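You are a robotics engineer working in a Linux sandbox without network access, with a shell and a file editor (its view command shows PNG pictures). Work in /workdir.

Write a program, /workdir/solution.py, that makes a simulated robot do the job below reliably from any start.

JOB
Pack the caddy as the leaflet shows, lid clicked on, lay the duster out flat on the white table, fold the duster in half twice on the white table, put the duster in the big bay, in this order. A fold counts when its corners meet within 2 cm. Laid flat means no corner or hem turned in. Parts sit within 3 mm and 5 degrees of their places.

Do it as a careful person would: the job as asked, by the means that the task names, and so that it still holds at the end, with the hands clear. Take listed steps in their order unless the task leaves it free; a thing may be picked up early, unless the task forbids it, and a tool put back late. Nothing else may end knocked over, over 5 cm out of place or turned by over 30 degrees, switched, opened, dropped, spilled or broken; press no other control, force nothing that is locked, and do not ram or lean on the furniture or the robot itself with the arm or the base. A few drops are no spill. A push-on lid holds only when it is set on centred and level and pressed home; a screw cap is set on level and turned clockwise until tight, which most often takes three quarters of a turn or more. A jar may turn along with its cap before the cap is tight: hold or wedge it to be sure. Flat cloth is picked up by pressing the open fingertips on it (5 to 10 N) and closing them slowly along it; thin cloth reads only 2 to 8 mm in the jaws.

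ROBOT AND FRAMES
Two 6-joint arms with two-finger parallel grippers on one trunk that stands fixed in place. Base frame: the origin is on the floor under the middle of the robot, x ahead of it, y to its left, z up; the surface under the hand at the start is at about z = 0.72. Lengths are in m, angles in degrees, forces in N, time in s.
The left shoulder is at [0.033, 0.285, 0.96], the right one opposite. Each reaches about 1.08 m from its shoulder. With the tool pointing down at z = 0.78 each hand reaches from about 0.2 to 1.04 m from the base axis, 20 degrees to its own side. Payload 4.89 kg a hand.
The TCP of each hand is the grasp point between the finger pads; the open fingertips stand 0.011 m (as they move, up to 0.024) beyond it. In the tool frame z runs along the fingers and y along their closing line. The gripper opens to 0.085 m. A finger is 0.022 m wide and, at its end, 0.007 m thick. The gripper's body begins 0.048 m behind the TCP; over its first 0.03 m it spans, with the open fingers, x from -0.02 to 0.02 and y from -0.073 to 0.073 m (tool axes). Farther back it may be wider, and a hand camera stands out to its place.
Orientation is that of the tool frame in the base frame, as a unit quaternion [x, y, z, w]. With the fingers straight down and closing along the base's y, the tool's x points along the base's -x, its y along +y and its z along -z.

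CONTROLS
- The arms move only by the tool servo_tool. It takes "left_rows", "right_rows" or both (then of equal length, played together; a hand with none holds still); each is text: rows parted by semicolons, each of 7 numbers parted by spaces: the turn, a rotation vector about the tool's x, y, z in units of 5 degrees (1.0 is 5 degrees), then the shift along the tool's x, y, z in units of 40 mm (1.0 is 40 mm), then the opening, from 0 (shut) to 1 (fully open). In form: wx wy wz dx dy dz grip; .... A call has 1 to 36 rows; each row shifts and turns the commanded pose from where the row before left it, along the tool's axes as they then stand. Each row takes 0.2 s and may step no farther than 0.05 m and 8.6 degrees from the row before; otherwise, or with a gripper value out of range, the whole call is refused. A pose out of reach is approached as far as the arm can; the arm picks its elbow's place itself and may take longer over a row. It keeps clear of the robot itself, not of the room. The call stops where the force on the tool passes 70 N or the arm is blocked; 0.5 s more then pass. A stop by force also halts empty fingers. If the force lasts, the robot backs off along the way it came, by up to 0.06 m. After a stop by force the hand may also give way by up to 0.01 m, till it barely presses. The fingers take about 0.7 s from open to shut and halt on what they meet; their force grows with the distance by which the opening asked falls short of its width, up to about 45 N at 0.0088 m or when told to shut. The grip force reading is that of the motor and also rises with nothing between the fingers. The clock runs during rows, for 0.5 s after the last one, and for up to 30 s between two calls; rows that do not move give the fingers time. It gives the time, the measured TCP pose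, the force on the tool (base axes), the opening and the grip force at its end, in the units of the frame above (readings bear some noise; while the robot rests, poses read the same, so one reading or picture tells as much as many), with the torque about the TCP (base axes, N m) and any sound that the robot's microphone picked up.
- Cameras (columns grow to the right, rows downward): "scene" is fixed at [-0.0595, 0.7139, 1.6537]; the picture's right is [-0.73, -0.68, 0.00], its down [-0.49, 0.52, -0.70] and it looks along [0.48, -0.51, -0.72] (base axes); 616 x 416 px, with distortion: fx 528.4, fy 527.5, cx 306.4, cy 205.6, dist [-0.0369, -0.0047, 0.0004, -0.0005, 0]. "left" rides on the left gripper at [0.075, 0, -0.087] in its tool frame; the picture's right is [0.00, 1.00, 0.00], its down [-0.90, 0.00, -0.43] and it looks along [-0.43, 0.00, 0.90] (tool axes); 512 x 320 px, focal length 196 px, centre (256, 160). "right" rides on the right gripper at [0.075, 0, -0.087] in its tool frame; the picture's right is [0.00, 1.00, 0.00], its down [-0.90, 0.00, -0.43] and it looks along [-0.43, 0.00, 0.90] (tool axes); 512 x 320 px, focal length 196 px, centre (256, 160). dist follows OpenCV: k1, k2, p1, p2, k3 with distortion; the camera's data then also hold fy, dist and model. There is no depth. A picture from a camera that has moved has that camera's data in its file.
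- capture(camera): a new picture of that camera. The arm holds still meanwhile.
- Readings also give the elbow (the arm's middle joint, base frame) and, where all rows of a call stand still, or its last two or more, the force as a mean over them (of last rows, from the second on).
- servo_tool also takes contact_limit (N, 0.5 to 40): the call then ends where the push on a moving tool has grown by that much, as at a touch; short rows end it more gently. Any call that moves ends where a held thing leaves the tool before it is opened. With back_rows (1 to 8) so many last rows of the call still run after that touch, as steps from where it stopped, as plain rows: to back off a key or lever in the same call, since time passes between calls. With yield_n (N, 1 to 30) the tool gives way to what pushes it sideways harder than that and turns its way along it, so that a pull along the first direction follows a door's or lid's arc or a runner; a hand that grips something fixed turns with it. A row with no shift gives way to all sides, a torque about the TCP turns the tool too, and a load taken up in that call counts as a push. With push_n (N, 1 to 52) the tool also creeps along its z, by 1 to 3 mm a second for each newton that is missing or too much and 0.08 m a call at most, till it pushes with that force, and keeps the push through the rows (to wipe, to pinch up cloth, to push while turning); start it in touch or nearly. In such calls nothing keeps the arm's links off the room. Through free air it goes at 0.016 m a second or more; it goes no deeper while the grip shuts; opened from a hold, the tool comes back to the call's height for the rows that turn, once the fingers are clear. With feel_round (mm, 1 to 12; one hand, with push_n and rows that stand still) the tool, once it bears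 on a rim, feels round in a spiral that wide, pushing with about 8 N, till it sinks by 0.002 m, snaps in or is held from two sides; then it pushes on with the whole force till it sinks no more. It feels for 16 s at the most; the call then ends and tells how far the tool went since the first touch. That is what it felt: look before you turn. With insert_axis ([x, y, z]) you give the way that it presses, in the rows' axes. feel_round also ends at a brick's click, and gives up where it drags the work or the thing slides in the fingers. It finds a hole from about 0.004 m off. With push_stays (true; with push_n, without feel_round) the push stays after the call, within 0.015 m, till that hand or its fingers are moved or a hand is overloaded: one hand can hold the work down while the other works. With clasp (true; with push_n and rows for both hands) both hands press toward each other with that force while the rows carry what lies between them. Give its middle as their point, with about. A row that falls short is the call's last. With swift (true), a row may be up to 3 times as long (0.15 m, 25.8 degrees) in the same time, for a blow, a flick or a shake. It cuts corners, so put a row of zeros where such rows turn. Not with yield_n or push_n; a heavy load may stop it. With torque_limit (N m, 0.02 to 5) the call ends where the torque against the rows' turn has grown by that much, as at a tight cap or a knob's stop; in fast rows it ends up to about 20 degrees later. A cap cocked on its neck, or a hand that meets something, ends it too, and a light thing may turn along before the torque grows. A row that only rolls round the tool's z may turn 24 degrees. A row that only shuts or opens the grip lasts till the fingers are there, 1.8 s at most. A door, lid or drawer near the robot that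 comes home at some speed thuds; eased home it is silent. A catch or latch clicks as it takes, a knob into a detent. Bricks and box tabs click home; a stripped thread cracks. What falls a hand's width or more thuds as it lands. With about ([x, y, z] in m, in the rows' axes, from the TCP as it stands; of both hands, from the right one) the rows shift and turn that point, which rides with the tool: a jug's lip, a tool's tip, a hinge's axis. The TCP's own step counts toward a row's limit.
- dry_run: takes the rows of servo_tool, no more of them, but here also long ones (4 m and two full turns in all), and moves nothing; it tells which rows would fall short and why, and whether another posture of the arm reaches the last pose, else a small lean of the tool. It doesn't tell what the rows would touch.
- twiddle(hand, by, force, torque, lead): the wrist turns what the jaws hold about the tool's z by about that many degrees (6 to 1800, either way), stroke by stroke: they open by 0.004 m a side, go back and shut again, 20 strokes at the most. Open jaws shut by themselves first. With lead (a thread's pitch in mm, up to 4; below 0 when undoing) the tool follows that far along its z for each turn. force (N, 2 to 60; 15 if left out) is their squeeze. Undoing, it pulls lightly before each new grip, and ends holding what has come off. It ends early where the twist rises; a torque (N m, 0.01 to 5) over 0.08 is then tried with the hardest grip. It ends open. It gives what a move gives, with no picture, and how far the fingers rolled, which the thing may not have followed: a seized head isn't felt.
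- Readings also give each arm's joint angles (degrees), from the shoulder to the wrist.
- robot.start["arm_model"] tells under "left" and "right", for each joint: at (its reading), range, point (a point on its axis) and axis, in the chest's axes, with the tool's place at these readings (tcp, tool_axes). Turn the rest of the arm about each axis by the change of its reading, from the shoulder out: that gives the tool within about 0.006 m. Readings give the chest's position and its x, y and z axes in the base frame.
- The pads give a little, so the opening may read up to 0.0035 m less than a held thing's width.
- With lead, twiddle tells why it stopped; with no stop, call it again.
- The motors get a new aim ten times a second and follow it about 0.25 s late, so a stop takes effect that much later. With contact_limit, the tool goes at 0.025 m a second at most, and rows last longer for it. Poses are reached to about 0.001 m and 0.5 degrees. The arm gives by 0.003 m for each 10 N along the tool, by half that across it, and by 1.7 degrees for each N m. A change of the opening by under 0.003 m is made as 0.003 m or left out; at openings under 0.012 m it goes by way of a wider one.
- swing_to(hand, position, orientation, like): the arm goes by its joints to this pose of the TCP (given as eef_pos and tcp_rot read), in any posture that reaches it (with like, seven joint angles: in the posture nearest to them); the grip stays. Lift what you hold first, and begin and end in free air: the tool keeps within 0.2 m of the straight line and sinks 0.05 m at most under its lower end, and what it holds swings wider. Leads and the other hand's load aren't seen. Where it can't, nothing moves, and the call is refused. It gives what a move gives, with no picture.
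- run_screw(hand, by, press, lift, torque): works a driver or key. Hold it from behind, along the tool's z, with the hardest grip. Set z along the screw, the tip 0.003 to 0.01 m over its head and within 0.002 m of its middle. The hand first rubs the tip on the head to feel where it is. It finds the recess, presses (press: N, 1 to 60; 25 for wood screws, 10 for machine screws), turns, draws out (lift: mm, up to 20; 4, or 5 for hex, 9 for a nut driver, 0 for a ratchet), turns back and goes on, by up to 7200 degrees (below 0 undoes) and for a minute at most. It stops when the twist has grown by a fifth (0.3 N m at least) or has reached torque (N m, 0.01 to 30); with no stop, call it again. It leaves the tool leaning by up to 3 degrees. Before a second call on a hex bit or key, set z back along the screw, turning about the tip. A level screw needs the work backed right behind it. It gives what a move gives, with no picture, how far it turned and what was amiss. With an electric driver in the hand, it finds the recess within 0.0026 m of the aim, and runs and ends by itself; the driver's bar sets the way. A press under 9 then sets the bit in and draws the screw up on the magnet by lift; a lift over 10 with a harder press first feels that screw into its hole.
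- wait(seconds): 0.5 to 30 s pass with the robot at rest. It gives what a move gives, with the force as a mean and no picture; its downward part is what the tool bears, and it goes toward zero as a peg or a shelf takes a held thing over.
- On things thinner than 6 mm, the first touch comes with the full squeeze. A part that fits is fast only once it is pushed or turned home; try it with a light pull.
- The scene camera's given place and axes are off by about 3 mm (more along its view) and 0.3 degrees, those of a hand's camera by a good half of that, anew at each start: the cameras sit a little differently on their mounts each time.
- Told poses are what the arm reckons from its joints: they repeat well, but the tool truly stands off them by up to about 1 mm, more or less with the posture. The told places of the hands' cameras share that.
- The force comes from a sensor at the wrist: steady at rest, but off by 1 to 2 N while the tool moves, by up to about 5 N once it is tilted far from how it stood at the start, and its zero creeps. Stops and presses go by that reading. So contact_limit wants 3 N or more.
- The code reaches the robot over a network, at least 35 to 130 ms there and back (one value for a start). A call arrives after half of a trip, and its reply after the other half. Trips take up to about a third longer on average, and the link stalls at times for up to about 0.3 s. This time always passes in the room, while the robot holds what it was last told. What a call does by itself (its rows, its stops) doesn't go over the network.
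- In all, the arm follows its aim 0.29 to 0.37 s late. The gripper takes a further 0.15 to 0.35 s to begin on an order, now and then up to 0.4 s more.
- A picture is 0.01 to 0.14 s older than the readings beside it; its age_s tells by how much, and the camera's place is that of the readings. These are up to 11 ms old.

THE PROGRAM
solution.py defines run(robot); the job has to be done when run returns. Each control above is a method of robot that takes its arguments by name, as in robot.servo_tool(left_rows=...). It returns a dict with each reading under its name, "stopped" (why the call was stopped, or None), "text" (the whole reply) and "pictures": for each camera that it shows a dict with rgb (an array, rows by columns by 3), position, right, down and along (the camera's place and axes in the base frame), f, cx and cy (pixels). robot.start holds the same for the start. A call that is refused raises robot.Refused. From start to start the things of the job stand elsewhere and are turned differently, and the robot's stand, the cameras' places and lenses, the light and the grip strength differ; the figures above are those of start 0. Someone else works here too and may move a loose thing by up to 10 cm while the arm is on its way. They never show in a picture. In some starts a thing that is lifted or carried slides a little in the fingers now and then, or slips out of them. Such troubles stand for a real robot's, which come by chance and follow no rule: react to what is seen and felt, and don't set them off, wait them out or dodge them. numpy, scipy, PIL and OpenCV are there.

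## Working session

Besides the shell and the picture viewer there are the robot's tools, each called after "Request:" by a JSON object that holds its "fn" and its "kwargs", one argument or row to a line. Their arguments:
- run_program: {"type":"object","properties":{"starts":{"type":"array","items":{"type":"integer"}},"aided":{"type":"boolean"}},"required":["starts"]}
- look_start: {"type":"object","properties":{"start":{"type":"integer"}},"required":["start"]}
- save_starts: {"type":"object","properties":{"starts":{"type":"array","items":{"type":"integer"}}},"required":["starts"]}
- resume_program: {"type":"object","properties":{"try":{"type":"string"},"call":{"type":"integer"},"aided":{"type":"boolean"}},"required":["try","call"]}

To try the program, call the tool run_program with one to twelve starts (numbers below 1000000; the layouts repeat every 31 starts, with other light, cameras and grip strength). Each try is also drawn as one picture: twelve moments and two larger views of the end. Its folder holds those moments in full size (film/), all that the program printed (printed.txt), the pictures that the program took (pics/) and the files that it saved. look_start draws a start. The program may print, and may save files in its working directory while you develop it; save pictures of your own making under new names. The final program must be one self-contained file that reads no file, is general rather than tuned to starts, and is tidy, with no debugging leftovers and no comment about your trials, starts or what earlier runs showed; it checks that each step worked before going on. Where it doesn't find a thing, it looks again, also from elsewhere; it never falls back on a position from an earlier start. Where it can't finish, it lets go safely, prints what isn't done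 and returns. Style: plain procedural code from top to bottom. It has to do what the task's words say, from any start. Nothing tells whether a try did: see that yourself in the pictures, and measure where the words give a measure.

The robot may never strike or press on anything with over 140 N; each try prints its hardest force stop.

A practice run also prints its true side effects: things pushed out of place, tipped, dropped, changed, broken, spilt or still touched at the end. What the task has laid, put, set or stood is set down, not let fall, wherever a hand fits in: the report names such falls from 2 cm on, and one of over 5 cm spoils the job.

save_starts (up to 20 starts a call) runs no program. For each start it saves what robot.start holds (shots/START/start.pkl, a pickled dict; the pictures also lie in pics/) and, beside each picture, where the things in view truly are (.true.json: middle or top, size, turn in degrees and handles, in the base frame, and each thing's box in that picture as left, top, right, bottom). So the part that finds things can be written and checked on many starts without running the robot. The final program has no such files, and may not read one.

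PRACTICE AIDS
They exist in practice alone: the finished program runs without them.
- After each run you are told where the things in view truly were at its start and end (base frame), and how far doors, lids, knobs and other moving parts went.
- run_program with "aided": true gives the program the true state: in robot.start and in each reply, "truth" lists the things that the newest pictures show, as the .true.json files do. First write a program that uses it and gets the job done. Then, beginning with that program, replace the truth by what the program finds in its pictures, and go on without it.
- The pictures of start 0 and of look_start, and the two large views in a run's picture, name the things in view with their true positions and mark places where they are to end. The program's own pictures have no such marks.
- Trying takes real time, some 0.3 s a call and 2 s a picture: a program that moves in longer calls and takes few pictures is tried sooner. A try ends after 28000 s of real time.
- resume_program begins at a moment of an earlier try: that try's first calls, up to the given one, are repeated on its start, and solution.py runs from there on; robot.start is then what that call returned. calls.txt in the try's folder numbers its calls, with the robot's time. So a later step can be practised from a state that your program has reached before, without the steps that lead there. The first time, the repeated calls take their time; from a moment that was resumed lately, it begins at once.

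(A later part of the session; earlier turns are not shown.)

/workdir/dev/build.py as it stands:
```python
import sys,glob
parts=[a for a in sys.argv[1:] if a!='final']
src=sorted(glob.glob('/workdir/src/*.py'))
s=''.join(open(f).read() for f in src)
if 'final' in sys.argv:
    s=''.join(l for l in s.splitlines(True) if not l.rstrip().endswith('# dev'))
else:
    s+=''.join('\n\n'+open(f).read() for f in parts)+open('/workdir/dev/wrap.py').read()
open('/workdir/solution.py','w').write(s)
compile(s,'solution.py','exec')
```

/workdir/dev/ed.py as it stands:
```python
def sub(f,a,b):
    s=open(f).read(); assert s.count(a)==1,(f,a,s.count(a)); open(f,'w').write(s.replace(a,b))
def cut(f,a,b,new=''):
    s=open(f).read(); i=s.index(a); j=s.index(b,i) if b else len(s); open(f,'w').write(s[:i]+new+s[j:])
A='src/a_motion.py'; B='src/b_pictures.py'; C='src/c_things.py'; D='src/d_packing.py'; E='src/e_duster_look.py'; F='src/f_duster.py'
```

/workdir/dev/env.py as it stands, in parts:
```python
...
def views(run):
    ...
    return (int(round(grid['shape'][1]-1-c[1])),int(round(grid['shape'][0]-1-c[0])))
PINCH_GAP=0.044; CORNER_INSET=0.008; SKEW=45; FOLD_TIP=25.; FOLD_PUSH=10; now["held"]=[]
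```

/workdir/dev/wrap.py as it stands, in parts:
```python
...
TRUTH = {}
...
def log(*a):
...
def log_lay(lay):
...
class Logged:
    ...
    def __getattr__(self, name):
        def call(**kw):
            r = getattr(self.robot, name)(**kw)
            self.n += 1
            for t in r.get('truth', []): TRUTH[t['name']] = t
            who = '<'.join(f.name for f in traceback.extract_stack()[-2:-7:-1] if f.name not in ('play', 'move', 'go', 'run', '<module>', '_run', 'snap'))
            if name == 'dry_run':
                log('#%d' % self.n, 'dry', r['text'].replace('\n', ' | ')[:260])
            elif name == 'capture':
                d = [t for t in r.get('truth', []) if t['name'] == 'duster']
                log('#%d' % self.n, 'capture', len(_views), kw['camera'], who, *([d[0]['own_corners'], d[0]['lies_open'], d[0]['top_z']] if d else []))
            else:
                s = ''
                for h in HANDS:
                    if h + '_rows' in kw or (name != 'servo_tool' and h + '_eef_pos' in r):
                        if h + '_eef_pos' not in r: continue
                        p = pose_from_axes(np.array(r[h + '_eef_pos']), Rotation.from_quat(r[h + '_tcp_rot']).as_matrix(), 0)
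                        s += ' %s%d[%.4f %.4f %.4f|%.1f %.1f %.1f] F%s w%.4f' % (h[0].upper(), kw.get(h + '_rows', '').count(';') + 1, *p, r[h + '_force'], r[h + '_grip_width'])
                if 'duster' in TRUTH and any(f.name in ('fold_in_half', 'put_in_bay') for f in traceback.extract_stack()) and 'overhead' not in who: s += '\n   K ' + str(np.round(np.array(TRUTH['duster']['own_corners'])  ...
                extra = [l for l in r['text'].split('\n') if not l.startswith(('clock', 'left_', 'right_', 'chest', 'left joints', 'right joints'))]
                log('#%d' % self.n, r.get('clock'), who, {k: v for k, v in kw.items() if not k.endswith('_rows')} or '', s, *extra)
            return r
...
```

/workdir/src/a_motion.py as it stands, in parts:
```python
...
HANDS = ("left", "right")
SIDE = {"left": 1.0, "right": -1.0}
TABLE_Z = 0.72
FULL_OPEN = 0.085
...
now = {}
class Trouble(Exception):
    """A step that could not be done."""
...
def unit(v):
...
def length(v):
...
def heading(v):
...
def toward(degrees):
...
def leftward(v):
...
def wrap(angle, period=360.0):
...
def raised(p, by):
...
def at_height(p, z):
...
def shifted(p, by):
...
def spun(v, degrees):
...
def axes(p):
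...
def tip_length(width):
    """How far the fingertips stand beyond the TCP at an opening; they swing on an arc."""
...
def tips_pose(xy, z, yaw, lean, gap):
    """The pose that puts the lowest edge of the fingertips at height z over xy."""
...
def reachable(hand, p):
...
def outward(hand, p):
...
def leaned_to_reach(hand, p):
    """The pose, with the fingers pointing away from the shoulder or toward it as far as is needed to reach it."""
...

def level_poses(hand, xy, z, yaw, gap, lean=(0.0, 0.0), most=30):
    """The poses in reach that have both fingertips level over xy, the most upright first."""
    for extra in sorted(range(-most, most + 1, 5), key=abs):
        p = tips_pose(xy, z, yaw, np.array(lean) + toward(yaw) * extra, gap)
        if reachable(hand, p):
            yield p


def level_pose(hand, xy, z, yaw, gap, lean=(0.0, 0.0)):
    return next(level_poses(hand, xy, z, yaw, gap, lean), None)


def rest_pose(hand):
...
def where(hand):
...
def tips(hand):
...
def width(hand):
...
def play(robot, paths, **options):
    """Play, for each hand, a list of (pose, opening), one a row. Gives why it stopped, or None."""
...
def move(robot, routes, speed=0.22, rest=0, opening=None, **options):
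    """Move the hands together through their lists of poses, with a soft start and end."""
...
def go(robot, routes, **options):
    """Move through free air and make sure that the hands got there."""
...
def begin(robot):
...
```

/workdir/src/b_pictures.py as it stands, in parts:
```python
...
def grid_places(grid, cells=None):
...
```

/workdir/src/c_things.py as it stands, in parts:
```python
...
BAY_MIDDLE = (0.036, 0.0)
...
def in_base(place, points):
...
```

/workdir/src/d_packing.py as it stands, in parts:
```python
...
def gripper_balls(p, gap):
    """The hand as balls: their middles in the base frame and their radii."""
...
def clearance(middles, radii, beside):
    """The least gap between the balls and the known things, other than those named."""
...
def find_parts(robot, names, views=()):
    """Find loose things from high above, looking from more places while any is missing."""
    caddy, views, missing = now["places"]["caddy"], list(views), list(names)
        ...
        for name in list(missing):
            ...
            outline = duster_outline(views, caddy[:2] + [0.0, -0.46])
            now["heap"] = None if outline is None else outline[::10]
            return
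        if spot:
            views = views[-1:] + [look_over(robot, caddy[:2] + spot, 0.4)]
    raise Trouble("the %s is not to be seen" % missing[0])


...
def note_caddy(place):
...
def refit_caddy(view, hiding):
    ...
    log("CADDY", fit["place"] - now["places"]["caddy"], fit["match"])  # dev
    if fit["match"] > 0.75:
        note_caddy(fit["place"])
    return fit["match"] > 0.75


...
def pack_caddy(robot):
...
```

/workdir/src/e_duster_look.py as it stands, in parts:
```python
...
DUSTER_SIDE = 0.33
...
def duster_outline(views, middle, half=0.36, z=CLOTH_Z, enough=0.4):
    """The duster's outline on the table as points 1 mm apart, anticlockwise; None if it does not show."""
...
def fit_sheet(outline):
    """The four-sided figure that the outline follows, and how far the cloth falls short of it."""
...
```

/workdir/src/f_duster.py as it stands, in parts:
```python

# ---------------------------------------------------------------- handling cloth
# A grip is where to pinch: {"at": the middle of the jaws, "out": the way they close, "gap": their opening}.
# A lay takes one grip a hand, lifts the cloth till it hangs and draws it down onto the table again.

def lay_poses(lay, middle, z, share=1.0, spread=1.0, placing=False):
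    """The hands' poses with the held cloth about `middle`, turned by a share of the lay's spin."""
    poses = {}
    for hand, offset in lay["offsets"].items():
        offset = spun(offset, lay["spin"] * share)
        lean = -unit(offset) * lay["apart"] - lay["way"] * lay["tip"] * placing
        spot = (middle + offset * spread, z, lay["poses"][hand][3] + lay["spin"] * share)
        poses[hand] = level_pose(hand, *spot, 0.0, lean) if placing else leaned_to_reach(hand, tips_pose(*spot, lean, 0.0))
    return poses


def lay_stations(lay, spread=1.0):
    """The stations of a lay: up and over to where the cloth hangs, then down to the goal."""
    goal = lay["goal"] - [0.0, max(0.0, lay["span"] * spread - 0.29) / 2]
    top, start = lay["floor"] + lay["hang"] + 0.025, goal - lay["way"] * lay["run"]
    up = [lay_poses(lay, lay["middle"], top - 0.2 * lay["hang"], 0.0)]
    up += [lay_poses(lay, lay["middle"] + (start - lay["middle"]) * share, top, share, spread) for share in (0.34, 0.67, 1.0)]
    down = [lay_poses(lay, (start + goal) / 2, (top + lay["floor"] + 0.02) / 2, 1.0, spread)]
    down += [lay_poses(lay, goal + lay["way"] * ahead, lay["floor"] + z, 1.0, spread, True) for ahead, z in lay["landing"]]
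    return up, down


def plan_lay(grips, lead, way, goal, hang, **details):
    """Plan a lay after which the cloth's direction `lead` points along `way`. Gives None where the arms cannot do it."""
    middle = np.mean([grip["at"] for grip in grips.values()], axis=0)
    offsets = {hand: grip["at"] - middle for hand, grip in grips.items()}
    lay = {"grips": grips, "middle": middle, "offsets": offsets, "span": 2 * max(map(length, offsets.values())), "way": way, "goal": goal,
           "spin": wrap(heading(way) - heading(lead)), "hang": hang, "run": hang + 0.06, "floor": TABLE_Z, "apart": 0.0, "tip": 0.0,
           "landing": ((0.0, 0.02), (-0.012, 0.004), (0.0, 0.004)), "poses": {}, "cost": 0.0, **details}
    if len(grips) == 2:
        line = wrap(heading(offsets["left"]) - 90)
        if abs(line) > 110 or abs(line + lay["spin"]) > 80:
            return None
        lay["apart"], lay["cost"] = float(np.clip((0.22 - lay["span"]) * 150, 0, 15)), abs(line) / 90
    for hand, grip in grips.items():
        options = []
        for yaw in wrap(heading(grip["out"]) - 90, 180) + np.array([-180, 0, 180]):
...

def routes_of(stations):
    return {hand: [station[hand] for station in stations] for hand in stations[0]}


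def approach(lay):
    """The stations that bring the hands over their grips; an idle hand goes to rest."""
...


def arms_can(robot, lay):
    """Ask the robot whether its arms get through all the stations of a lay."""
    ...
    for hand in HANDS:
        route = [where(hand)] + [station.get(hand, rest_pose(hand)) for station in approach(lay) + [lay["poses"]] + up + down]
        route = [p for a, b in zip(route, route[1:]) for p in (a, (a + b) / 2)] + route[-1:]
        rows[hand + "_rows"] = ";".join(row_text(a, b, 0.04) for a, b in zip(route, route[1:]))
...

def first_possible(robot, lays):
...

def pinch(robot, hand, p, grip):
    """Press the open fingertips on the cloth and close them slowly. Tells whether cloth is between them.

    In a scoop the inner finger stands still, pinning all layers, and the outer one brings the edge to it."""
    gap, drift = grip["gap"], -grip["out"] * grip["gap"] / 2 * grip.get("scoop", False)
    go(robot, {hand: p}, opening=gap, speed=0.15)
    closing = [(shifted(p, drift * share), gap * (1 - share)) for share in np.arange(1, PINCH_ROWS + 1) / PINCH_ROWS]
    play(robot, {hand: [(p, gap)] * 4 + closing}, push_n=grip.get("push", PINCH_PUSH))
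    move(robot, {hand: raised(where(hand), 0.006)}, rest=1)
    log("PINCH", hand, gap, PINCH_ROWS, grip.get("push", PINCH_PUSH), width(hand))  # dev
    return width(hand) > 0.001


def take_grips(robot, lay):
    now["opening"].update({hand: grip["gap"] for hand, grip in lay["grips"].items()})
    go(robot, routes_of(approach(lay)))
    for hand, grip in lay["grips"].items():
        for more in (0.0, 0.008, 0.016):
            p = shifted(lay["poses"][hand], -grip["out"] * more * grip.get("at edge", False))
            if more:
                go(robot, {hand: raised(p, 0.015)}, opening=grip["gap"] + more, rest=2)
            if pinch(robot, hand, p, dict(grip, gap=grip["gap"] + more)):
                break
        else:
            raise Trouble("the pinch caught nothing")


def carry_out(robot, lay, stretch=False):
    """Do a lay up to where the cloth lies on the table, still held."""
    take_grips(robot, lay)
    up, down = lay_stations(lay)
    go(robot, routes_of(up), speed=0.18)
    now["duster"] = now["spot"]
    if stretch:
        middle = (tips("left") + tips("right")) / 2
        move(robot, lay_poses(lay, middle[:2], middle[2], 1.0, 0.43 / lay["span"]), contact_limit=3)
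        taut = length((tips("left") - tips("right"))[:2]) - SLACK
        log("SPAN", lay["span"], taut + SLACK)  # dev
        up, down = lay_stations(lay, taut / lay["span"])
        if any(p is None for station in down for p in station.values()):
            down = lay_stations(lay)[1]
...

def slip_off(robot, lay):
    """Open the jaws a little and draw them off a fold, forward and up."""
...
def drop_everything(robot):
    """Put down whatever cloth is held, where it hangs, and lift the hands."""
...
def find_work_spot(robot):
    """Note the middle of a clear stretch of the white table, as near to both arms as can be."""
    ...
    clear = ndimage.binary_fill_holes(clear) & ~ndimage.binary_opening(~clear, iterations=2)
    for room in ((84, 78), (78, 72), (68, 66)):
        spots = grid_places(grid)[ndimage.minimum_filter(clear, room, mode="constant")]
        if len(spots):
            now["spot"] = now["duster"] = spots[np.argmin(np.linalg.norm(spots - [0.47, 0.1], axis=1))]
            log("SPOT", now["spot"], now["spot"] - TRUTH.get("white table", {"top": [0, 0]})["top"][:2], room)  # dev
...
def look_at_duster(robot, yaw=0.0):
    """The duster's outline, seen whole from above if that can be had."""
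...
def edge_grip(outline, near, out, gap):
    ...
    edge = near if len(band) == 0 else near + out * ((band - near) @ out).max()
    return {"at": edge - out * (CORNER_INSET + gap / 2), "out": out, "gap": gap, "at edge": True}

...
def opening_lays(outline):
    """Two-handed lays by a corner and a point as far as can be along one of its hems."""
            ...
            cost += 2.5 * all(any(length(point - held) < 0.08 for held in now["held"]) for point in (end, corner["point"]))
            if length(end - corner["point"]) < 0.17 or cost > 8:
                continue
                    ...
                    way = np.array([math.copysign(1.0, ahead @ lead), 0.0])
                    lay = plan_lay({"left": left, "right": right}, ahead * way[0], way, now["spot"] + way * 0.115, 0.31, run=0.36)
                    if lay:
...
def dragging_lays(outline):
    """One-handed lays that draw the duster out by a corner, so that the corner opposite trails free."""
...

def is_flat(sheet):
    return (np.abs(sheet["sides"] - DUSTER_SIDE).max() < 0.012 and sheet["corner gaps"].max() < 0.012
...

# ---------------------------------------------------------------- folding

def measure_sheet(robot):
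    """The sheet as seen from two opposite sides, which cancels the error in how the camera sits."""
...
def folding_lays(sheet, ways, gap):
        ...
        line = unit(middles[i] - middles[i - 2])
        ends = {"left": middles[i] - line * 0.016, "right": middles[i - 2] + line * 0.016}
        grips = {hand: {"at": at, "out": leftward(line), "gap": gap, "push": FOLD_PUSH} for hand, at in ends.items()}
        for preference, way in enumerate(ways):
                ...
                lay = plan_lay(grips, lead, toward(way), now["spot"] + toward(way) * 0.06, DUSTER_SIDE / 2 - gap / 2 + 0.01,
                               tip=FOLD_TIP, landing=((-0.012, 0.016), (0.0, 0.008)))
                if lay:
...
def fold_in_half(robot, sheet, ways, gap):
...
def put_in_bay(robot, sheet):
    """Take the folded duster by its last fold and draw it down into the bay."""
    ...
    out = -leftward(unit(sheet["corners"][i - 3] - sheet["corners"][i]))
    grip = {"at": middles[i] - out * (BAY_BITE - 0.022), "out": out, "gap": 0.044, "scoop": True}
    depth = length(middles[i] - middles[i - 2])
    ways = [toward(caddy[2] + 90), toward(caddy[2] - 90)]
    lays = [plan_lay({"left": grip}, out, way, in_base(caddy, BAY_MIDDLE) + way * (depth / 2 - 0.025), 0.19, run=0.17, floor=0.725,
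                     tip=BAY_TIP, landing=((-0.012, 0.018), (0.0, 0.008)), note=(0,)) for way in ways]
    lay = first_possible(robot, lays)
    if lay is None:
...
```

View /workdir/view/a.png

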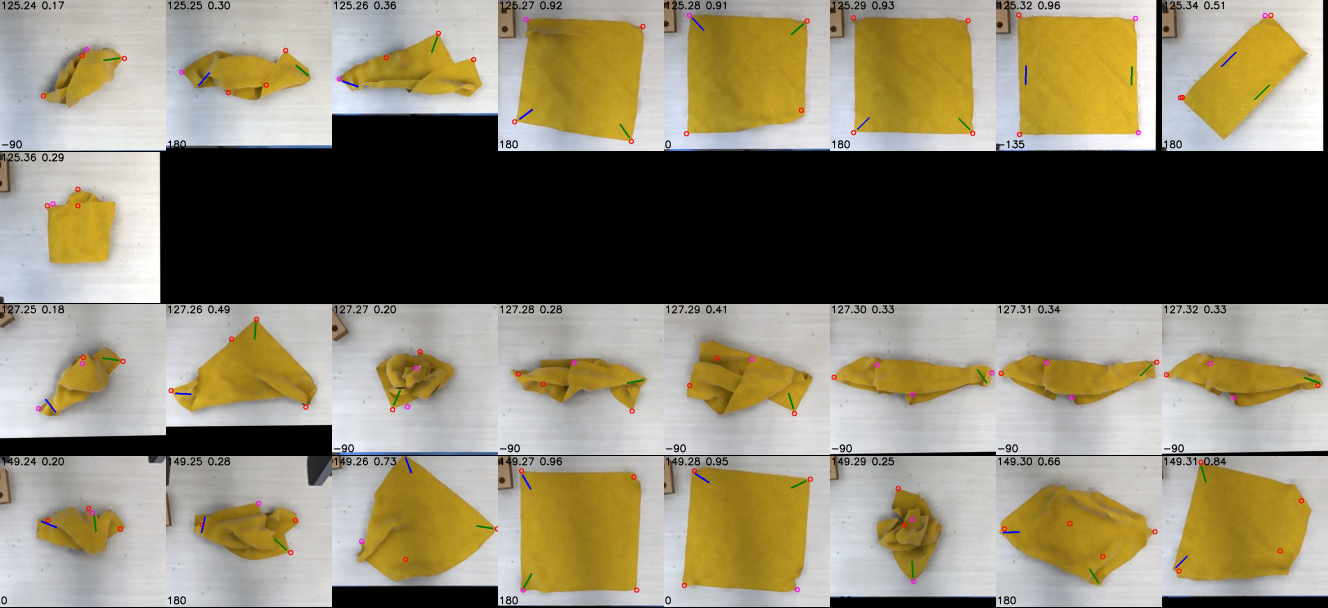

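```bash
cd /workdir
cat > dev/e.py <<'E'
exec(open('dev/ed.py').read())
sub(A,'''def level_poses(hand, xy, z, yaw, gap, lean=(0.0, 0.0), most=30):
    """The poses in reach that have both fingertips level over xy, the most upright first."""
    for extra in sorted(range(-most, most + 1, 5), key=abs):
        p = tips_pose(xy, z, yaw, np.array(lean) + toward(yaw) * extra, gap)
        if reachable(hand, p):
            yield p


def level_pose(hand, xy, z, yaw, gap, lean=(0.0, 0.0)):
    return next(level_poses(hand, xy, z, yaw, gap, lean), None)
''','''def level_poses(hand, xy, z, yaw, gap, lean=(0.0, 0.0), stroke=(0.0, 0.0), most=35):
    """The poses that have both fingertips level over xy and stay in reach through a stroke, the most upright first."""
    for extra in sorted(range(-most, most + 1, 5), key=abs):
        p = tips_pose(xy, z, yaw, np.array(lean) + toward(yaw) * extra, gap)
        if reachable(hand, p) and reachable(hand, shifted(p, stroke)):
            yield p


def level_pose(*arguments):
    return next(level_poses(*arguments), None)
''')
cut(F,'# ---------------------------------------------------------------- handling cloth','def routes_of','''# ---------------------------------------------------------------- handling cloth
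# A grip is where to pinch: "at" is where the jaws meet, "out" the way they close along and "gap" their opening.
# In a scoop the inner finger stands still at that place and the outer one brings the cloth to it.
# A lay takes one grip a hand, lifts the cloth till it hangs and draws it down onto the table again.

def run_up(grip):
    """From where the jaws meet to where their middle is while they are open."""
    return grip["out"] * grip["gap"] / 2 * grip["scoop"]


def lay_poses(lay, middle, z, share=1.0, placing=False):
    """The hands' poses with the held cloth about `middle`, turned by a share of the lay's spin."""
    poses = {}
    for hand, offset in lay["offsets"].items():
        offset = spun(offset, lay["spin"] * share)
        lean = -unit(offset) * lay["apart"] - lay["way"] * lay["tip"] * placing
        spot = (middle + offset, z, lay["poses"][hand][3] + lay["spin"] * share)
        stroke = spun(lay["grips"][hand]["out"], lay["spin"]) * lay["stroke"] / 2
        poses[hand] = level_pose(hand, *spot, 0.0, lean, stroke) if placing else leaned_to_reach(hand, tips_pose(*spot, lean, 0.0))
    return poses


def span_of(lay):
    return 2 * max(map(length, lay["offsets"].values()))


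def with_span(lay, span):
    return dict(lay, offsets={hand: unit(offset) * span / 2 for hand, offset in lay["offsets"].items()})


def lay_stations(lay):
    """The stations of a lay: up and over to where the cloth hangs, then down to the goal."""
    goal = lay["goal"] - [0.0, max(0.0, span_of(lay) - 0.25) / 2 * abs(lay["way"][0])]
    top, start = lay["floor"] + lay["hang"] + 0.025, goal - lay["way"] * lay["run"]
    up = [lay_poses(lay, lay["middle"], top - 0.2 * lay["hang"], 0.0)]
    up += [lay_poses(lay, lay["middle"] + (start - lay["middle"]) * share, top, share) for share in (0.34, 0.67, 1.0)]
    down = [lay_poses(lay, (start + goal) / 2, (top + lay["floor"] + 0.02) / 2)]
    down += [lay_poses(lay, goal + lay["way"] * ahead, lay["floor"] + z, 1.0, True) for ahead, z in lay["landing"]]
    return up, down


def has_room(p, grip):
    return clearance(*gripper_balls(shifted(p, run_up(grip)), grip["gap"] + 0.016), []) > 0.006


def plan_lay(grips, lead, way, goal, hang, **details):
    """Plan a lay after which the cloth's direction `lead` points along `way`. Gives None where the arms cannot do it."""
    middle = np.mean([grip["at"] for grip in grips.values()], axis=0)
    offsets = {hand: grip["at"] - middle for hand, grip in grips.items()}
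    lay = {"grips": grips, "middle": middle, "offsets": offsets, "way": way, "goal": goal, "spin": wrap(heading(way) - heading(lead)),
           "hang": hang, "run": hang + 0.06, "floor": TABLE_Z, "apart": 0.0, "tip": 0.0, "stroke": STROKE, "landing": LANDING,
           "poses": {}, "cost": 0.0, **details}
    if len(grips) == 2:
        line = wrap(heading(offsets["left"]) - 90)
        if abs(line) > 110 or abs(line + lay["spin"]) > 80:
            return None
        lay["apart"], lay["cost"] = float(np.clip((0.22 - span_of(lay)) * 150, 0, 15)), abs(line) / 90
    for hand, grip in grips.items():
        options = []
        for yaw in wrap(heading(grip["out"]) - 90, 180) + np.array([-180, 0, 180]):
            start = level_pose(hand, grip["at"], TABLE_Z + 0.007, yaw, grip["gap"], -unit(offsets[hand]) * lay["apart"], run_up(grip))
            end = None if start is None else lay_poses(dict(lay, poses={hand: start}, offsets={hand: offsets[hand]}), goal, lay["floor"], placing=True)[hand]
            if end is not None and toward(yaw) @ offsets[hand] <= max(0.0, span_of(lay) - 0.2) and has_room(start, grip):
                options.append((max(abs(yaw), abs(end[3])) / 180 + (length(start[4:]) + length(end[4:])) / 40, start))
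        if not options:
            return None
        cost, lay["poses"][hand] = min(options, key=lambda option: option[0])
        lay["cost"] += cost
    while not all(reachable(hand, p) for hand, p in lay_poses(lay, goal - way * lay["run"], lay["floor"] + hang + 0.025).items()):
        lay["run"], lay["cost"] = lay["run"] - 0.02, lay["cost"] + 0.1
        if lay["run"] < 0.8 * hang:
            return None
    return lay


''')
cut(F,'def approach(lay)','def arms_can','''def approach(poses):
    """The stations that bring the hands over these poses; an idle hand goes to rest."""
    stations = [{}, {}]
    for hand in HANDS:
        p = poses.get(hand)
        stations[0][hand] = at_height(where(hand), max(1.0, where(hand)[2])) if p is None else leaned_to_reach(hand, at_height(p, 0.92))
        stations[1][hand] = rest_pose(hand) if p is None else raised(p, 0.05)
    return stations


''')
sub(F,'approach(lay) + [lay["poses"]]','approach(lay["poses"]) + [lay["poses"]]')
cut(F,'def pinch(','def slip_off','''def pinch(robot, hand, p, grip):
    """Press the open fingertips on the cloth and close them slowly. Tells whether cloth is between them."""
    start = shifted(p, run_up(grip))
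    go(robot, {hand: [raised(start, 0.012), start]}, opening=grip["gap"], speed=0.15)
    closing = [(start + (p - start) * share, grip["gap"] * (1 - share)) for share in np.arange(1, PINCH_ROWS + 1) / PINCH_ROWS]
    play(robot, {hand: [(start, grip["gap"])] * 4 + closing}, push_n=grip.get("push", PINCH_PUSH))
    move(robot, {hand: raised(where(hand), 0.006)}, opening=0.0, rest=1)
    log("PINCH", hand, grip["gap"], grip.get("push", PINCH_PUSH), width(hand))  # dev
    return grip.get("least", 0.0013) < width(hand) < grip.get("most", 1.0)


def take_grips(robot, lay):
    """Pinch with one hand after the other. Gives the lay as the hands then stand."""
    now["opening"].update({hand: grip["gap"] for hand, grip in lay["grips"].items()})
    go(robot, routes_of(approach(lay["poses"])))
    places = {}
    for hand, grip in lay["grips"].items():
        for more in (0.0, 0.008, 0.016):
            inward = -grip["out"] * 1.4 * more * grip["scoop"]
            if more and width(hand) > 0.0005:
                smooth(robot, hand, grip["out"] * grip["scoop"], grip["gap"])
            if more:
                go(robot, {hand: raised(where(hand), 0.015)}, opening=grip["gap"] + more, rest=2)
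            if pinch(robot, hand, shifted(lay["poses"][hand], inward), dict(grip, gap=grip["gap"] + more)):
                places[hand] = grip["at"] + inward
                break
        else:
            raise Trouble("the pinch did not take")
    middle = np.mean(list(places.values()), axis=0)
    return dict(lay, middle=middle, offsets={hand: place - middle for hand, place in places.items()})


def carry_out(robot, lay, stretch=False):
    """Do a lay up to where the cloth lies on the table, still held. With `stretch` the hands first part till it is taut."""
    lay = take_grips(robot, lay)
    lay = with_span(lay, max(0.0, span_of(lay) - lay.get("slack", SLACK)))
    up, down = lay_stations(lay)
    go(robot, routes_of(up), speed=0.18)
    now["duster"] = now["spot"]
    if stretch:
        middle = (tips("left") + tips("right")) / 2
        move(robot, lay_poses(with_span(lay, 0.41), middle[:2], middle[2]), speed=0.012, contact_limit=3)
        log("SPAN", span_of(lay), length((tips("left") - tips("right"))[:2]))  # dev
        stretched = lay_stations(with_span(lay, length((tips("left") - tips("right"))[:2]) - 0.012))
        if all(p is not None for station in stretched[1] for p in station.values()):
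            up, down = stretched
    go(robot, up[-1], rest=3)
    if min(width(hand) for hand in lay["grips"]) < 0.0005 or any(p is None for station in down for p in station.values()):
        raise Trouble("the duster slipped")
    go(robot, routes_of(down[:2]), speed=0.14)
    go(robot, routes_of(down[2:]), speed=0.03, rest=1)


def smooth(robot, hand, out, stroke):
    """Press the shut fingertips down and open them: the inner one pins the cloth and the outer one strokes it outward."""
    p = where(hand)
    path = [(p, 0.0)] * 3
    for gap in np.linspace(0.0, stroke, 9)[1:]:
        path.append((p + np.append(np.append(out * gap / 2, 0.0) + axes(p)[:, 2] * (tip_length(0.0) - tip_length(gap)), [0, 0, 0]), gap))
    play(robot, {hand: path + path[-1:]}, push_n=SPREAD_PUSH)


def smooth_out(robot, lay):
    """Let go of a lay by smoothing out the pleats that the pinches made."""
    for hand, grip in lay["grips"].items():
        smooth(robot, hand, spun(grip["out"], lay["spin"]), lay["stroke"])
    move(robot, {hand: leaned_to_reach(hand, raised(where(hand), 0.04)) for hand in lay["grips"]})


def iron(robot, edge, out):
    """Smooth the cloth outward up to where its edge should be. Tells whether a hand could get there."""
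    options = []
    for hand in HANDS:
        for yaw in wrap(heading(out) - 90, 180) + np.array([-180, 0, 180]):
            p = level_pose(hand, edge - out * 0.078, TABLE_Z + 0.006, yaw, 0.0, (0.0, 0.0), out * 0.042)
            if p is not None and clearance(*gripper_balls(shifted(p, out * 0.042), FULL_OPEN), []) > 0.006:
                options.append((abs(yaw) / 180 + length(p[4:]) / 10 - SIDE[hand] * (p[1] + 0.1), hand, p))
    if not options:
        return False
    _, hand, p = min(options, key=lambda option: option[0])
    now["opening"][hand] = 0.0
    go(robot, routes_of(approach({hand: p})))
    move(robot, {hand: p}, speed=0.08)
    smooth(robot, hand, out, 0.084)
    move(robot, {hand: leaned_to_reach(hand, raised(where(hand), 0.04))})
    return True


''')
sub(F,'''    for room in ((84, 78), (78, 72), (68, 66)):
        spots = grid_places(grid)[ndimage.minimum_filter(clear, room, mode="constant")]
        if len(spots):
            now["spot"] = now["duster"] = spots[np.argmin(np.linalg.norm(spots - [0.47, 0.1], axis=1))]''','''    now["heap"] = None
    for room in ((84, 88), (80, 80), (72, 72)):
        spots = grid_places(grid)[ndimage.minimum_filter(clear, room, mode="constant")]
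        if len(spots):
            now["spot"] = now["duster"] = spots[np.argmin(np.linalg.norm(spots - [0.47, 0.1], axis=1))]''')
sub(F,'''    return {"at": edge - out * (CORNER_INSET + gap / 2), "out": out, "gap": gap, "at edge": True}''','''    return {"at": edge - out * (CORNER_INSET + gap), "out": out, "gap": gap, "scoop": True}''')
sub(F,'''or cost > 8:''','''or cost > 11:''')
sub(F,'''now["spot"] + way * 0.115, 0.31, run=0.36)''','''now["spot"] + way * 0.125, 0.31, run=0.36)''')
cut(F,'def is_flat','# ---------------------------------------------------------------- folding','''def is_flat(sheet, leeway=1.0):
    return (np.abs(sheet["sides"] - DUSTER_SIDE).max() < 0.012 * leeway and sheet["corner gaps"].max() < 0.01 * leeway
            and sheet["hem gaps"].max() < 0.007 * leeway and 1 - sheet["area"] / DUSTER_SIDE ** 2 < 0.05 * leeway)


def iron_corners(robot, sheet):
    for corner, gap in zip(sheet["corners"], sheet["corner gaps"]):
        if gap > 0.007:
            log("IRON", corner, gap)  # dev
            iron(robot, corner, unit(corner - sheet["middle"]))


def lay_out_flat(robot):
    """Lay the duster again and again till it is flat; the longer it gets no better, the more freely the grips are chosen."""
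    chance, best, stalled, last, now["held"] = np.random.default_rng(0), 0.0, 0, None, []
    for count in range(ROUNDS):
        outline = look_at_duster(robot)
        sheet = fit_sheet(outline)
        log("SHEET", last, sheet["area"] / DUSTER_SIDE ** 2, sheet["sides"], sheet["corner gaps"], sheet["hem gaps"])  # dev
        if is_flat(sheet, 1.0 if count < ROUNDS - 3 else 2.0):
            return sheet
        try:
            if last != "iron" and is_flat(dict(sheet, **{"corner gaps": sheet["corner gaps"] / 2}), 2.0) and sheet["corner gaps"].max() > 0.007:
                last = "iron"
                iron_corners(robot, sheet)
                continue
            stalled = 0 if sheet["area"] > min(best + 0.004, 0.08) else stalled + 1
            best = max(best - 0.002, sheet["area"])
            dearer = 20 if last == "drag" else 8 - min(stalled, 2)
            lays = opening_lays(outline) + [dict(lay, cost=lay["cost"] + dearer) for lay in dragging_lays(outline)]
            lay = first_possible(robot, [dict(lay, cost=lay["cost"] + chance.uniform(0, min(stalled, 4))) for lay in lays])
            if lay is None:
                raise Trouble("the duster is out of reach")
            log_lay(lay)  # dev
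            last = "drag" if len(lay["grips"]) == 1 else "lay"
            carry_out(robot, lay, stretch=last == "lay" and sheet["area"] < 0.8 * DUSTER_SIDE ** 2)
            now["held"] = [tips(hand)[:2] for hand in lay["grips"]]
            smooth_out(robot, lay)
        except Trouble as trouble:
            log("TROUBLE", trouble)  # dev
            drop_everything(robot)
    raise Trouble("the duster would not lie flat")


''')
sub(F,'''        ends = {"left": middles[i] - line * 0.016, "right": middles[i - 2] + line * 0.016}
        grips = {hand: {"at": at, "out": leftward(line), "gap": gap, "push": FOLD_PUSH} for hand, at in ends.items()}''','''        ends = {"left": middles[i] - line * FOLD_INSET, "right": middles[i - 2] + line * (FOLD_INSET + 0.004)}
        grips = {hand: {"at": at, "out": leftward(line), "gap": gap, "scoop": False, "push": FOLD_PUSH, "most": 0.0055} for hand, at in ends.items()}''')
sub(F,'''tip=FOLD_TIP, landing=((-0.012, 0.016), (0.0, 0.008)))''','''tip=FOLD_TIP, landing=((-0.012, 0.016), (0.0, 0.008)), stroke=0.0, slack=0.004)''')
sub(F,'''    grip = {"at": middles[i] - out * (BAY_BITE - 0.022), "out": out, "gap": 0.044, "scoop": True}''','''    grip = {"at": middles[i] - out * BAY_BITE, "out": out, "gap": BAY_BITE + 0.014, "scoop": True}''')
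sub(F,'''landing=((-0.012, 0.018), (0.0, 0.008)), note=(0,))''','''landing=((-0.012, 0.018), (0.0, 0.008)), stroke=0.0, note=(0,))''')
sub('dev/wrap.py',"('fold_in_half', 'put_in_bay')","('fold_in_half', 'put_in_bay', 'lay_out_flat')")
sub('dev/env.py','PINCH_GAP=0.044;','STROKE=0.08; LANDING=((-0.006,0.02),(0.0,0.005)); FOLD_INSET=0.016; BAY_BITE=0.03; BAY_TIP=20.; SLACK=0.01; now["places"]={}; now["feet"]={}; PINCH_GAP=0.044;')
E
python3 dev/e.py; cat > dev/t.py <<'E'
from env import *
V=views('/workdir/runs/017_start125'); v=V[36]
T=v['truth']; print(T['polishing caddy'], T['big bay'])
c=T['polishing caddy']; caddy=np.array([*c['centre'][:2],c['yaw']]); now['places']['caddy']=caddy
sheet=fit_sheet(duster_outline([v],np.array(T['duster']['centre'][:2])))
now['spine']=toward(180)
middles = (sheet["corners"] + np.roll(sheet["corners"], -1, axis=0)) / 2
i = int(np.argmax(middles @ now["spine"]))
out = -leftward(unit(sheet["corners"][i - 3] - sheet["corners"][i]))
grip = {"at": middles[i] - out * BAY_BITE, "out": out, "gap": BAY_BITE + 0.014, "scoop": True}
print(grip)
for way in [toward(caddy[2] + 90), toward(caddy[2] - 90)]:
    l=plan_lay({"left": grip}, out, way, in_base(caddy, BAY_MIDDLE) + way * (0.08 - 0.025), 0.19, run=0.17, floor=0.725,tip=BAY_TIP, landing=((-0.012, 0.018), (0.0, 0.008)), stroke=0.0)
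    print(l and (l['cost'],l['spin'],l['poses'],lay_stations(l)))
E
python3 dev/t.py; sed -n '348,349p' runs/017_start125/log.txt; sed -n 1,60p src/c_things.py
```

```text
{'name': 'polishing caddy', 'centre': [0.557, 0.26, 0.734], 'size': [0.212, 0.302, 0.028], 'yaw': -90.0, 'tilt': 0, 'foot_top_z': [0.72, 0.748]} {'name': 'big bay', 'top': [0.593, 0.26, 0.725], 'size': [0.198, 0.216], 'yaw': -90.0}
{'at': array([ 0.51689642, -0.11254353]), 'out': array([-0.99938107, -0.03517781]), 'gap': 0.044, 'scoop': True}
(np.float64(1.0), 177.98404417320666, {'left': array([  0.51689642,  -0.11254353,   0.74900832, -87.98404417,
         0.        ,   0.        ])}, ([{'left': array([  0.51689642,  -0.11254353,   0.92598333, -87.98404417,
         0.        ,   0.        ])}, {'left': array([ 4.91431637e-01,  1.88126845e-03,  9.63983331e-01, -2.74694692e+01,
        0.00000000e+00,  0.00000000e+00])}, {'left': array([ 0.46671582,  0.11294063,  0.96398333, 31.26526542,  0.        ,
        0.        ])}, {'left': array([ 0.442     ,  0.224     ,  0.96398333, 90.        ,  0.        ,
        0.        ])}], [{'left': array([ 0.527     ,  0.224     ,  0.86648333, 90.        ,  0.        ,
        0.        ])}, {'left': array([  0.60820278,   0.224     ,   0.7679311 ,  90.        ,
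       -20.        ,   0.        ])}, {'left': array([  0.62020278,   0.224     ,   0.7579311 ,  90.        ,
       -20.        ,   0.        ])}]))
(np.float64(1.0), -2.015955826793345, {'left': array([  0.51689642,  -0.11254353,   0.74900832, -87.98404417,
         0.        ,   0.        ])}, ([{'left': array([  0.51689642,  -0.11254353,   0.92598333, -87.98404417,
         0.        ,   0.        ])}, {'left': array([ 5.69631637e-01,  1.88126845e-03,  9.63983331e-01, -8.86694692e+01,
        0.00000000e+00,  0.00000000e+00])}, {'left': array([  0.62081582,   0.11294063,   0.96398333, -89.33473458,
         0.        ,   0.        ])}, {'left': array([  0.672     ,   0.224     ,   0.96398333, -90.        ,
         0.        ,   0.        ])}], [{'left': array([  0.587     ,   0.224     ,   0.86648333, -90.        ,
         0.        ,   0.        ])}, {'left': array([ 5.05797218e-01,  2.24000000e-01,  7.67931100e-01, -9.00000000e+01,
        2.00000000e+01,  2.44929360e-15])}, {'left': array([ 4.93797218e-01,  2.24000000e-01,  7.57931100e-01, -9.00000000e+01,
        2.00000000e+01,  2.44929360e-15])}]))
#244 dry left hand would fall short: row 2, 3 (row 2: the arm would meet the other arm; short by 0.11 m and 17.0 degrees; another posture of the arm reaches the last pose)
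#245 dry left hand would fall short: row 2, 3 (row 2: the arm would meet the other arm; short by 0.11 m and 17.0 degrees; another posture of the arm reaches the last pose)


# ---------------------------------------------------------------- the caddy and its parts
# A place is [x, y, heading of the thing's length]. The caddy's own axes run from its middle
# toward the big bay and to the left; seats are given in them.

FLOOR_Z, PLATE_Z, WALL_Z, HOLDER_Z = 0.726, 0.738, 0.748, 0.74
CADDY_SIZE, HOLDER_SIZE = (0.302, 0.212), (0.09, 0.044)
BAY_MIDDLE = (0.036, 0.0)
PLAY = 0.0012
PARTS = {
    "tin": {"size": (0.052, 0.052), "height": 0.033, "round": True, "grip": 0.016, "seat": (-0.115, 0.070), "rest": FLOOR_Z},
    "lid": {"size": (0.054, 0.054), "height": 0.011, "round": True, "grip": 0.0025, "seat": (-0.115, 0.070), "rest": 0.753},
    "cork": {"size": (0.05, 0.035), "height": 0.03, "round": False, "grip": 0.016, "seat": (-0.115, 0.007), "rest": FLOOR_Z},
    "brush": {"size": (0.016, 0.016), "height": 0.084, "round": True, "grip": 0.022, "seat": (-0.115, -0.083), "rest": FLOOR_Z},
    "stick": {"size": (0.014, 0.014), "height": 0.06, "round": False, "grip": 0.027, "seat": (-0.115, -0.042), "rest": FLOOR_Z},
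}

# Mixes of red, green and blue that read higher on a thing than round it. WOOD mixes their logarithms, so shade does not count.
WARM, RED, DARK, BROWN, WOOD = (1.0, 0.0, -1.0), (1.0, -1.6, 0.6), (-0.4, -0.4, -0.2), (0.4, -0.2, -0.8), (0.6, 0.0, -0.6)

# For each thing's top: its size, its height, and the ranges of its colour's depth and hue.
TOPS = {
    "caddy": (CADDY_SIZE, PLATE_Z, (0.1, 0.5), (0.24, 0.65)),
    "holder": (HOLDER_SIZE, HOLDER_Z, (0.12, 0.4), (0.33, 0.75)),
    "cork": ((0.048, 0.033), 0.75, (0.24, 0.55), (0.34, 0.62)),
    "tin": ((0.046, 0.046), 0.753, (0.3, 0.7), (0.16, 0.4)),
    "lid": ((0.052, 0.052), 0.731, (0.12, 1.0), (0.78, 1.6)),
}


def in_base(place, points):
    points = np.asarray(points, float)
    return np.concatenate([place[:2] + spun(points, place[2]), points[..., 2:]], -1)


def seat_of(name):
    caddy = now["places"]["caddy"]
    return np.append(in_base(caddy, PARTS[name]["seat"]), caddy[2])


def solid(size, levels, rounded=False, middle=(0.0, 0.0)):
    """The corners of an upright box or cylinder, at each of the given heights."""
    unit_shape = [toward(a) for a in range(0, 360, 6)] if rounded else [(1, 1), (-1, 1), (-1, -1), (1, -1)]
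    return np.vstack([with_height(np.array(unit_shape) * size / 2 + middle, z) for z in levels])


def part_solid(name, foot, margin=0.0):
    part = PARTS[name]
    return solid(np.array(part["size"]) + 2 * margin, (foot, foot + part["height"] + margin), part["round"])


def outline_model(name, foot=TABLE_Z):
    """A thing's outlines, each as (corners, colour mix, the faces that are no part of it as (axis, value))."""
    if name == "caddy":
        joint = BAY_MIDDLE[0] - 0.115
        blocks = [solid((0.072, CADDY_SIZE[1]), (TABLE_Z, PLATE_Z), middle=(joint - 0.036, 0.0)),
                  solid((0.23, CADDY_SIZE[1]), (TABLE_Z, WALL_Z), middle=BAY_MIDDLE)]
        pockets = [solid(np.array(part["size"]) + PLAY, (PLATE_Z,), part["round"], part["seat"])
                   for part in PARTS.values() if part["rest"] == FLOOR_Z]
```

```bash
cd /workdir && cat > dev/e.py <<'E'
exec(open('dev/ed.py').read())
cut(F,'def approach(poses)','def arms_can','''def approach(poses):
    """The stations that bring the hands over these poses; an idle hand goes to rest."""
    return [{hand: leaned_to_reach(hand, at_height(where(hand), max(0.92, where(hand)[2]))) for hand in HANDS},
            {hand: leaned_to_reach(hand, at_height(poses[hand], 0.92)) if hand in poses else rest_pose(hand) for hand in HANDS},
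            {hand: raised(poses[hand], 0.05) if hand in poses else rest_pose(hand) for hand in HANDS}]


''')
sub(F,'''        route = [where(hand)] + [station.get(hand, rest_pose(hand)) for station in approach(lay["poses"]) + [lay["poses"]] + up + down]''','''        route = [station.get(hand, rest_pose(hand)) for station in approach(lay["poses"]) + [lay["poses"]] + up + down]''')
sub(F,'''        route = [p for a, b in zip(route, route[1:]) for p in (a, (a + b) / 2)] + route[-1:]''','''        route = [where(hand)] + [p for a, b in zip(route, route[1:]) for p in (a, (a + b) / 2)] + route[-1:]''')
cut(F,'''    depth = length(middles[i] - middles[i - 2])''','''    lay = first_possible(robot, lays)''','''    ways = [toward(caddy[2] - 90), toward(caddy[2] + 90)]
    lays = [plan_lay({"left": grip}, out, way, in_base(caddy, BAY_MIDDLE) + way * 0.063, 0.2, run=0.24, floor=0.725,
                     tip=BAY_TIP, landing=((-0.012, 0.018), (0.0, 0.008)), stroke=0.0, note=(0,)) for way in ways]
''')
sub(D,'''    if fit["match"] > 0.75:
        note_caddy(fit["place"])
    return fit["match"] > 0.75''','''    shows = fit["match"] > (0.5 if length(fit["place"][:2] - now["places"]["caddy"][:2]) < 0.003 else 0.75)
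    if shows:
        note_caddy(fit["place"])
    return shows''')
E
python3 dev/e.py; cat > dev/x4.py <<'E'
def meet(tag):
    K = np.array(TRUTH['duster']['own_corners'])
    log('MEET', tag, sorted(round(length(K[i] - K[j]) * 1000) for i in range(4) for j in range(i)), TRUTH['duster']['lies_open'], TRUTH['duster']['top_z'])
def run(robot):
    global PINCH_ROWS, PINCH_PUSH, PINCH_GAP, SPREAD_PUSH, STROKE, LANDING, CORNER_INSET, SKEW, SLACK, ROUNDS, FOLD_TIP, FOLD_PUSH, BAY_BITE, BAY_TIP, FOLD_INSET
    begin(robot)
    seed = int(robot.start['pictures']['scene']['rgb'].astype(int).sum()); rng = np.random.default_rng(seed)
    PINCH_ROWS = 6; PINCH_PUSH = 8; PINCH_GAP = 0.044; CORNER_INSET = 0.008; SLACK = 0.008; FOLD_TIP = 25.0; SKEW = 45; FOLD_PUSH = 10; BAY_BITE = 0.03; BAY_TIP = 10.0; ROUNDS = 11
    SPREAD_PUSH = int(rng.choice([4, 8])); STROKE = 0.078; low = int(rng.integers(2)); LANDING = ((-0.006, 0.02), (0.0, 0.005)) if not low else ((-0.03, 0.016), (0.0, 0.005))
    FOLD_INSET = 0.016; gap2 = float(rng.choice([0.04, 0.056]))
    log('PARAMS', 'push', SPREAD_PUSH, 'low', low, 'gap2', gap2)
    pack_caddy(robot)
    find_work_spot(robot)
    lay_out_flat(robot); sheet = measure_sheet(robot); meet('flat')
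    sheet = fold_in_half(robot, sheet, (225, 45, 240, 60, 180, 0), 0.05); meet('fold1')
    sheet = fold_in_half(robot, sheet, (180, 150, 210, 0), gap2); meet('fold2')
    put_in_bay(robot, sheet); meet('bay')
E
python3 dev/build.py dev/x4.py; cat > dev/t.py <<'E'
from env import *
import time
for s,i in ((127,30),(127,28),(133,28),(131,27),(131,30),(140,30)):
    V=views('/workdir/runs/017_start%d'%s); v=V[i]; T=v['truth']
    h=T['brush holder']; now['places']={'holder':np.array([*h['centre'][:2],h['yaw']+90])}
    now['spot']=np.array([float(x) for x in open('/workdir/runs/017_start%d/log.txt'%s).read().split('SPOT [')[1].split(']')[0].split(',')])-[0,0.025]
    o=duster_outline([v],np.array(T['duster']['centre'][:2]))
    t=time.time(); L=sorted(opening_lays(o),key=lambda l:l['cost'])
    print(s,i,len(L),round(time.time()-t,1),[(round(l['cost'],1),np.round(l['note'],2).tolist(),round(l['run'],2),l['way'][0]) for l in L[:4]])
E
python3 dev/t.py
```

```text
127 30 12 0.1 [(np.float64(2.3), [1.96, 0.32, 45.0], 0.36, np.float64(1.0)), (np.float64(3.0), [1.66, 0.29, 45.0], 0.36, np.float64(-1.0)), (np.float64(3.8), [3.79, 0.34, 45.0], 0.36, np.float64(1.0)), (np.float64(4.0), [1.96, 0.32, 0.0], 0.36, np.float64(1.0))]
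127 28 18 0.2 [(np.float64(4.8), [3.6, 0.3, 45.0], 0.36, np.float64(-1.0)), (np.float64(5.0), [2.68, 0.23, 45.0], 0.36, np.float64(1.0)), (np.float64(5.4), [2.15, 0.19, 45.0], 0.36, np.float64(1.0)), (np.float64(5.9), [1.59, 0.14, 45.0], 0.36, np.float64(-1.0))]
133 28 17 0.2 [(np.float64(1.8), [0.98, 0.32, 45.0], 0.36, np.float64(-1.0)), (np.float64(1.8), [1.0, 0.32, 45.0], 0.36, np.float64(-1.0)), (np.float64(2.2), [0.98, 0.3, 45.0], 0.36, np.float64(1.0)), (np.float64(3.1), [0.98, 0.32, 0.0], 0.36, np.float64(-1.0))]
131 27 6 0.1 [(np.float64(3.3), [2.53, 0.31, 45.0], 0.36, np.float64(1.0)), (np.float64(4.0), [0.79, 0.21, 45.0], 0.34, np.float64(-1.0)), (np.float64(5.1), [2.53, 0.31, 0.0], 0.36, np.float64(1.0)), (np.float64(5.4), [0.79, 0.21, 0.0], 0.34, np.float64(-1.0))]
131 30 9 0.2 [(np.float64(2.5), [1.19, 0.29, 45.0], 0.34, np.float64(-1.0)), (np.float64(3.0), [1.69, 0.28, 45.0], 0.36, np.float64(1.0)), (np.float64(3.8), [1.19, 0.29, 0.0], 0.36, np.float64(-1.0)), (np.float64(4.4), [3.03, 0.29, 45.0], 0.34, np.float64(-1.0))]
140 30 19 0.3 [(np.float64(2.6), [1.29, 0.29, 45.0], 0.34, np.float64(-1.0)), (np.float64(2.8), [1.22, 0.28, 45.0], 0.36, np.float64(1.0)), (np.float64(3.3), [1.29, 0.27, 45.0], 0.36, np.float64(1.0)), (np.float64(3.4), [1.29, 0.27, 45.0], 0.34, np.float64(-1.0))]
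```

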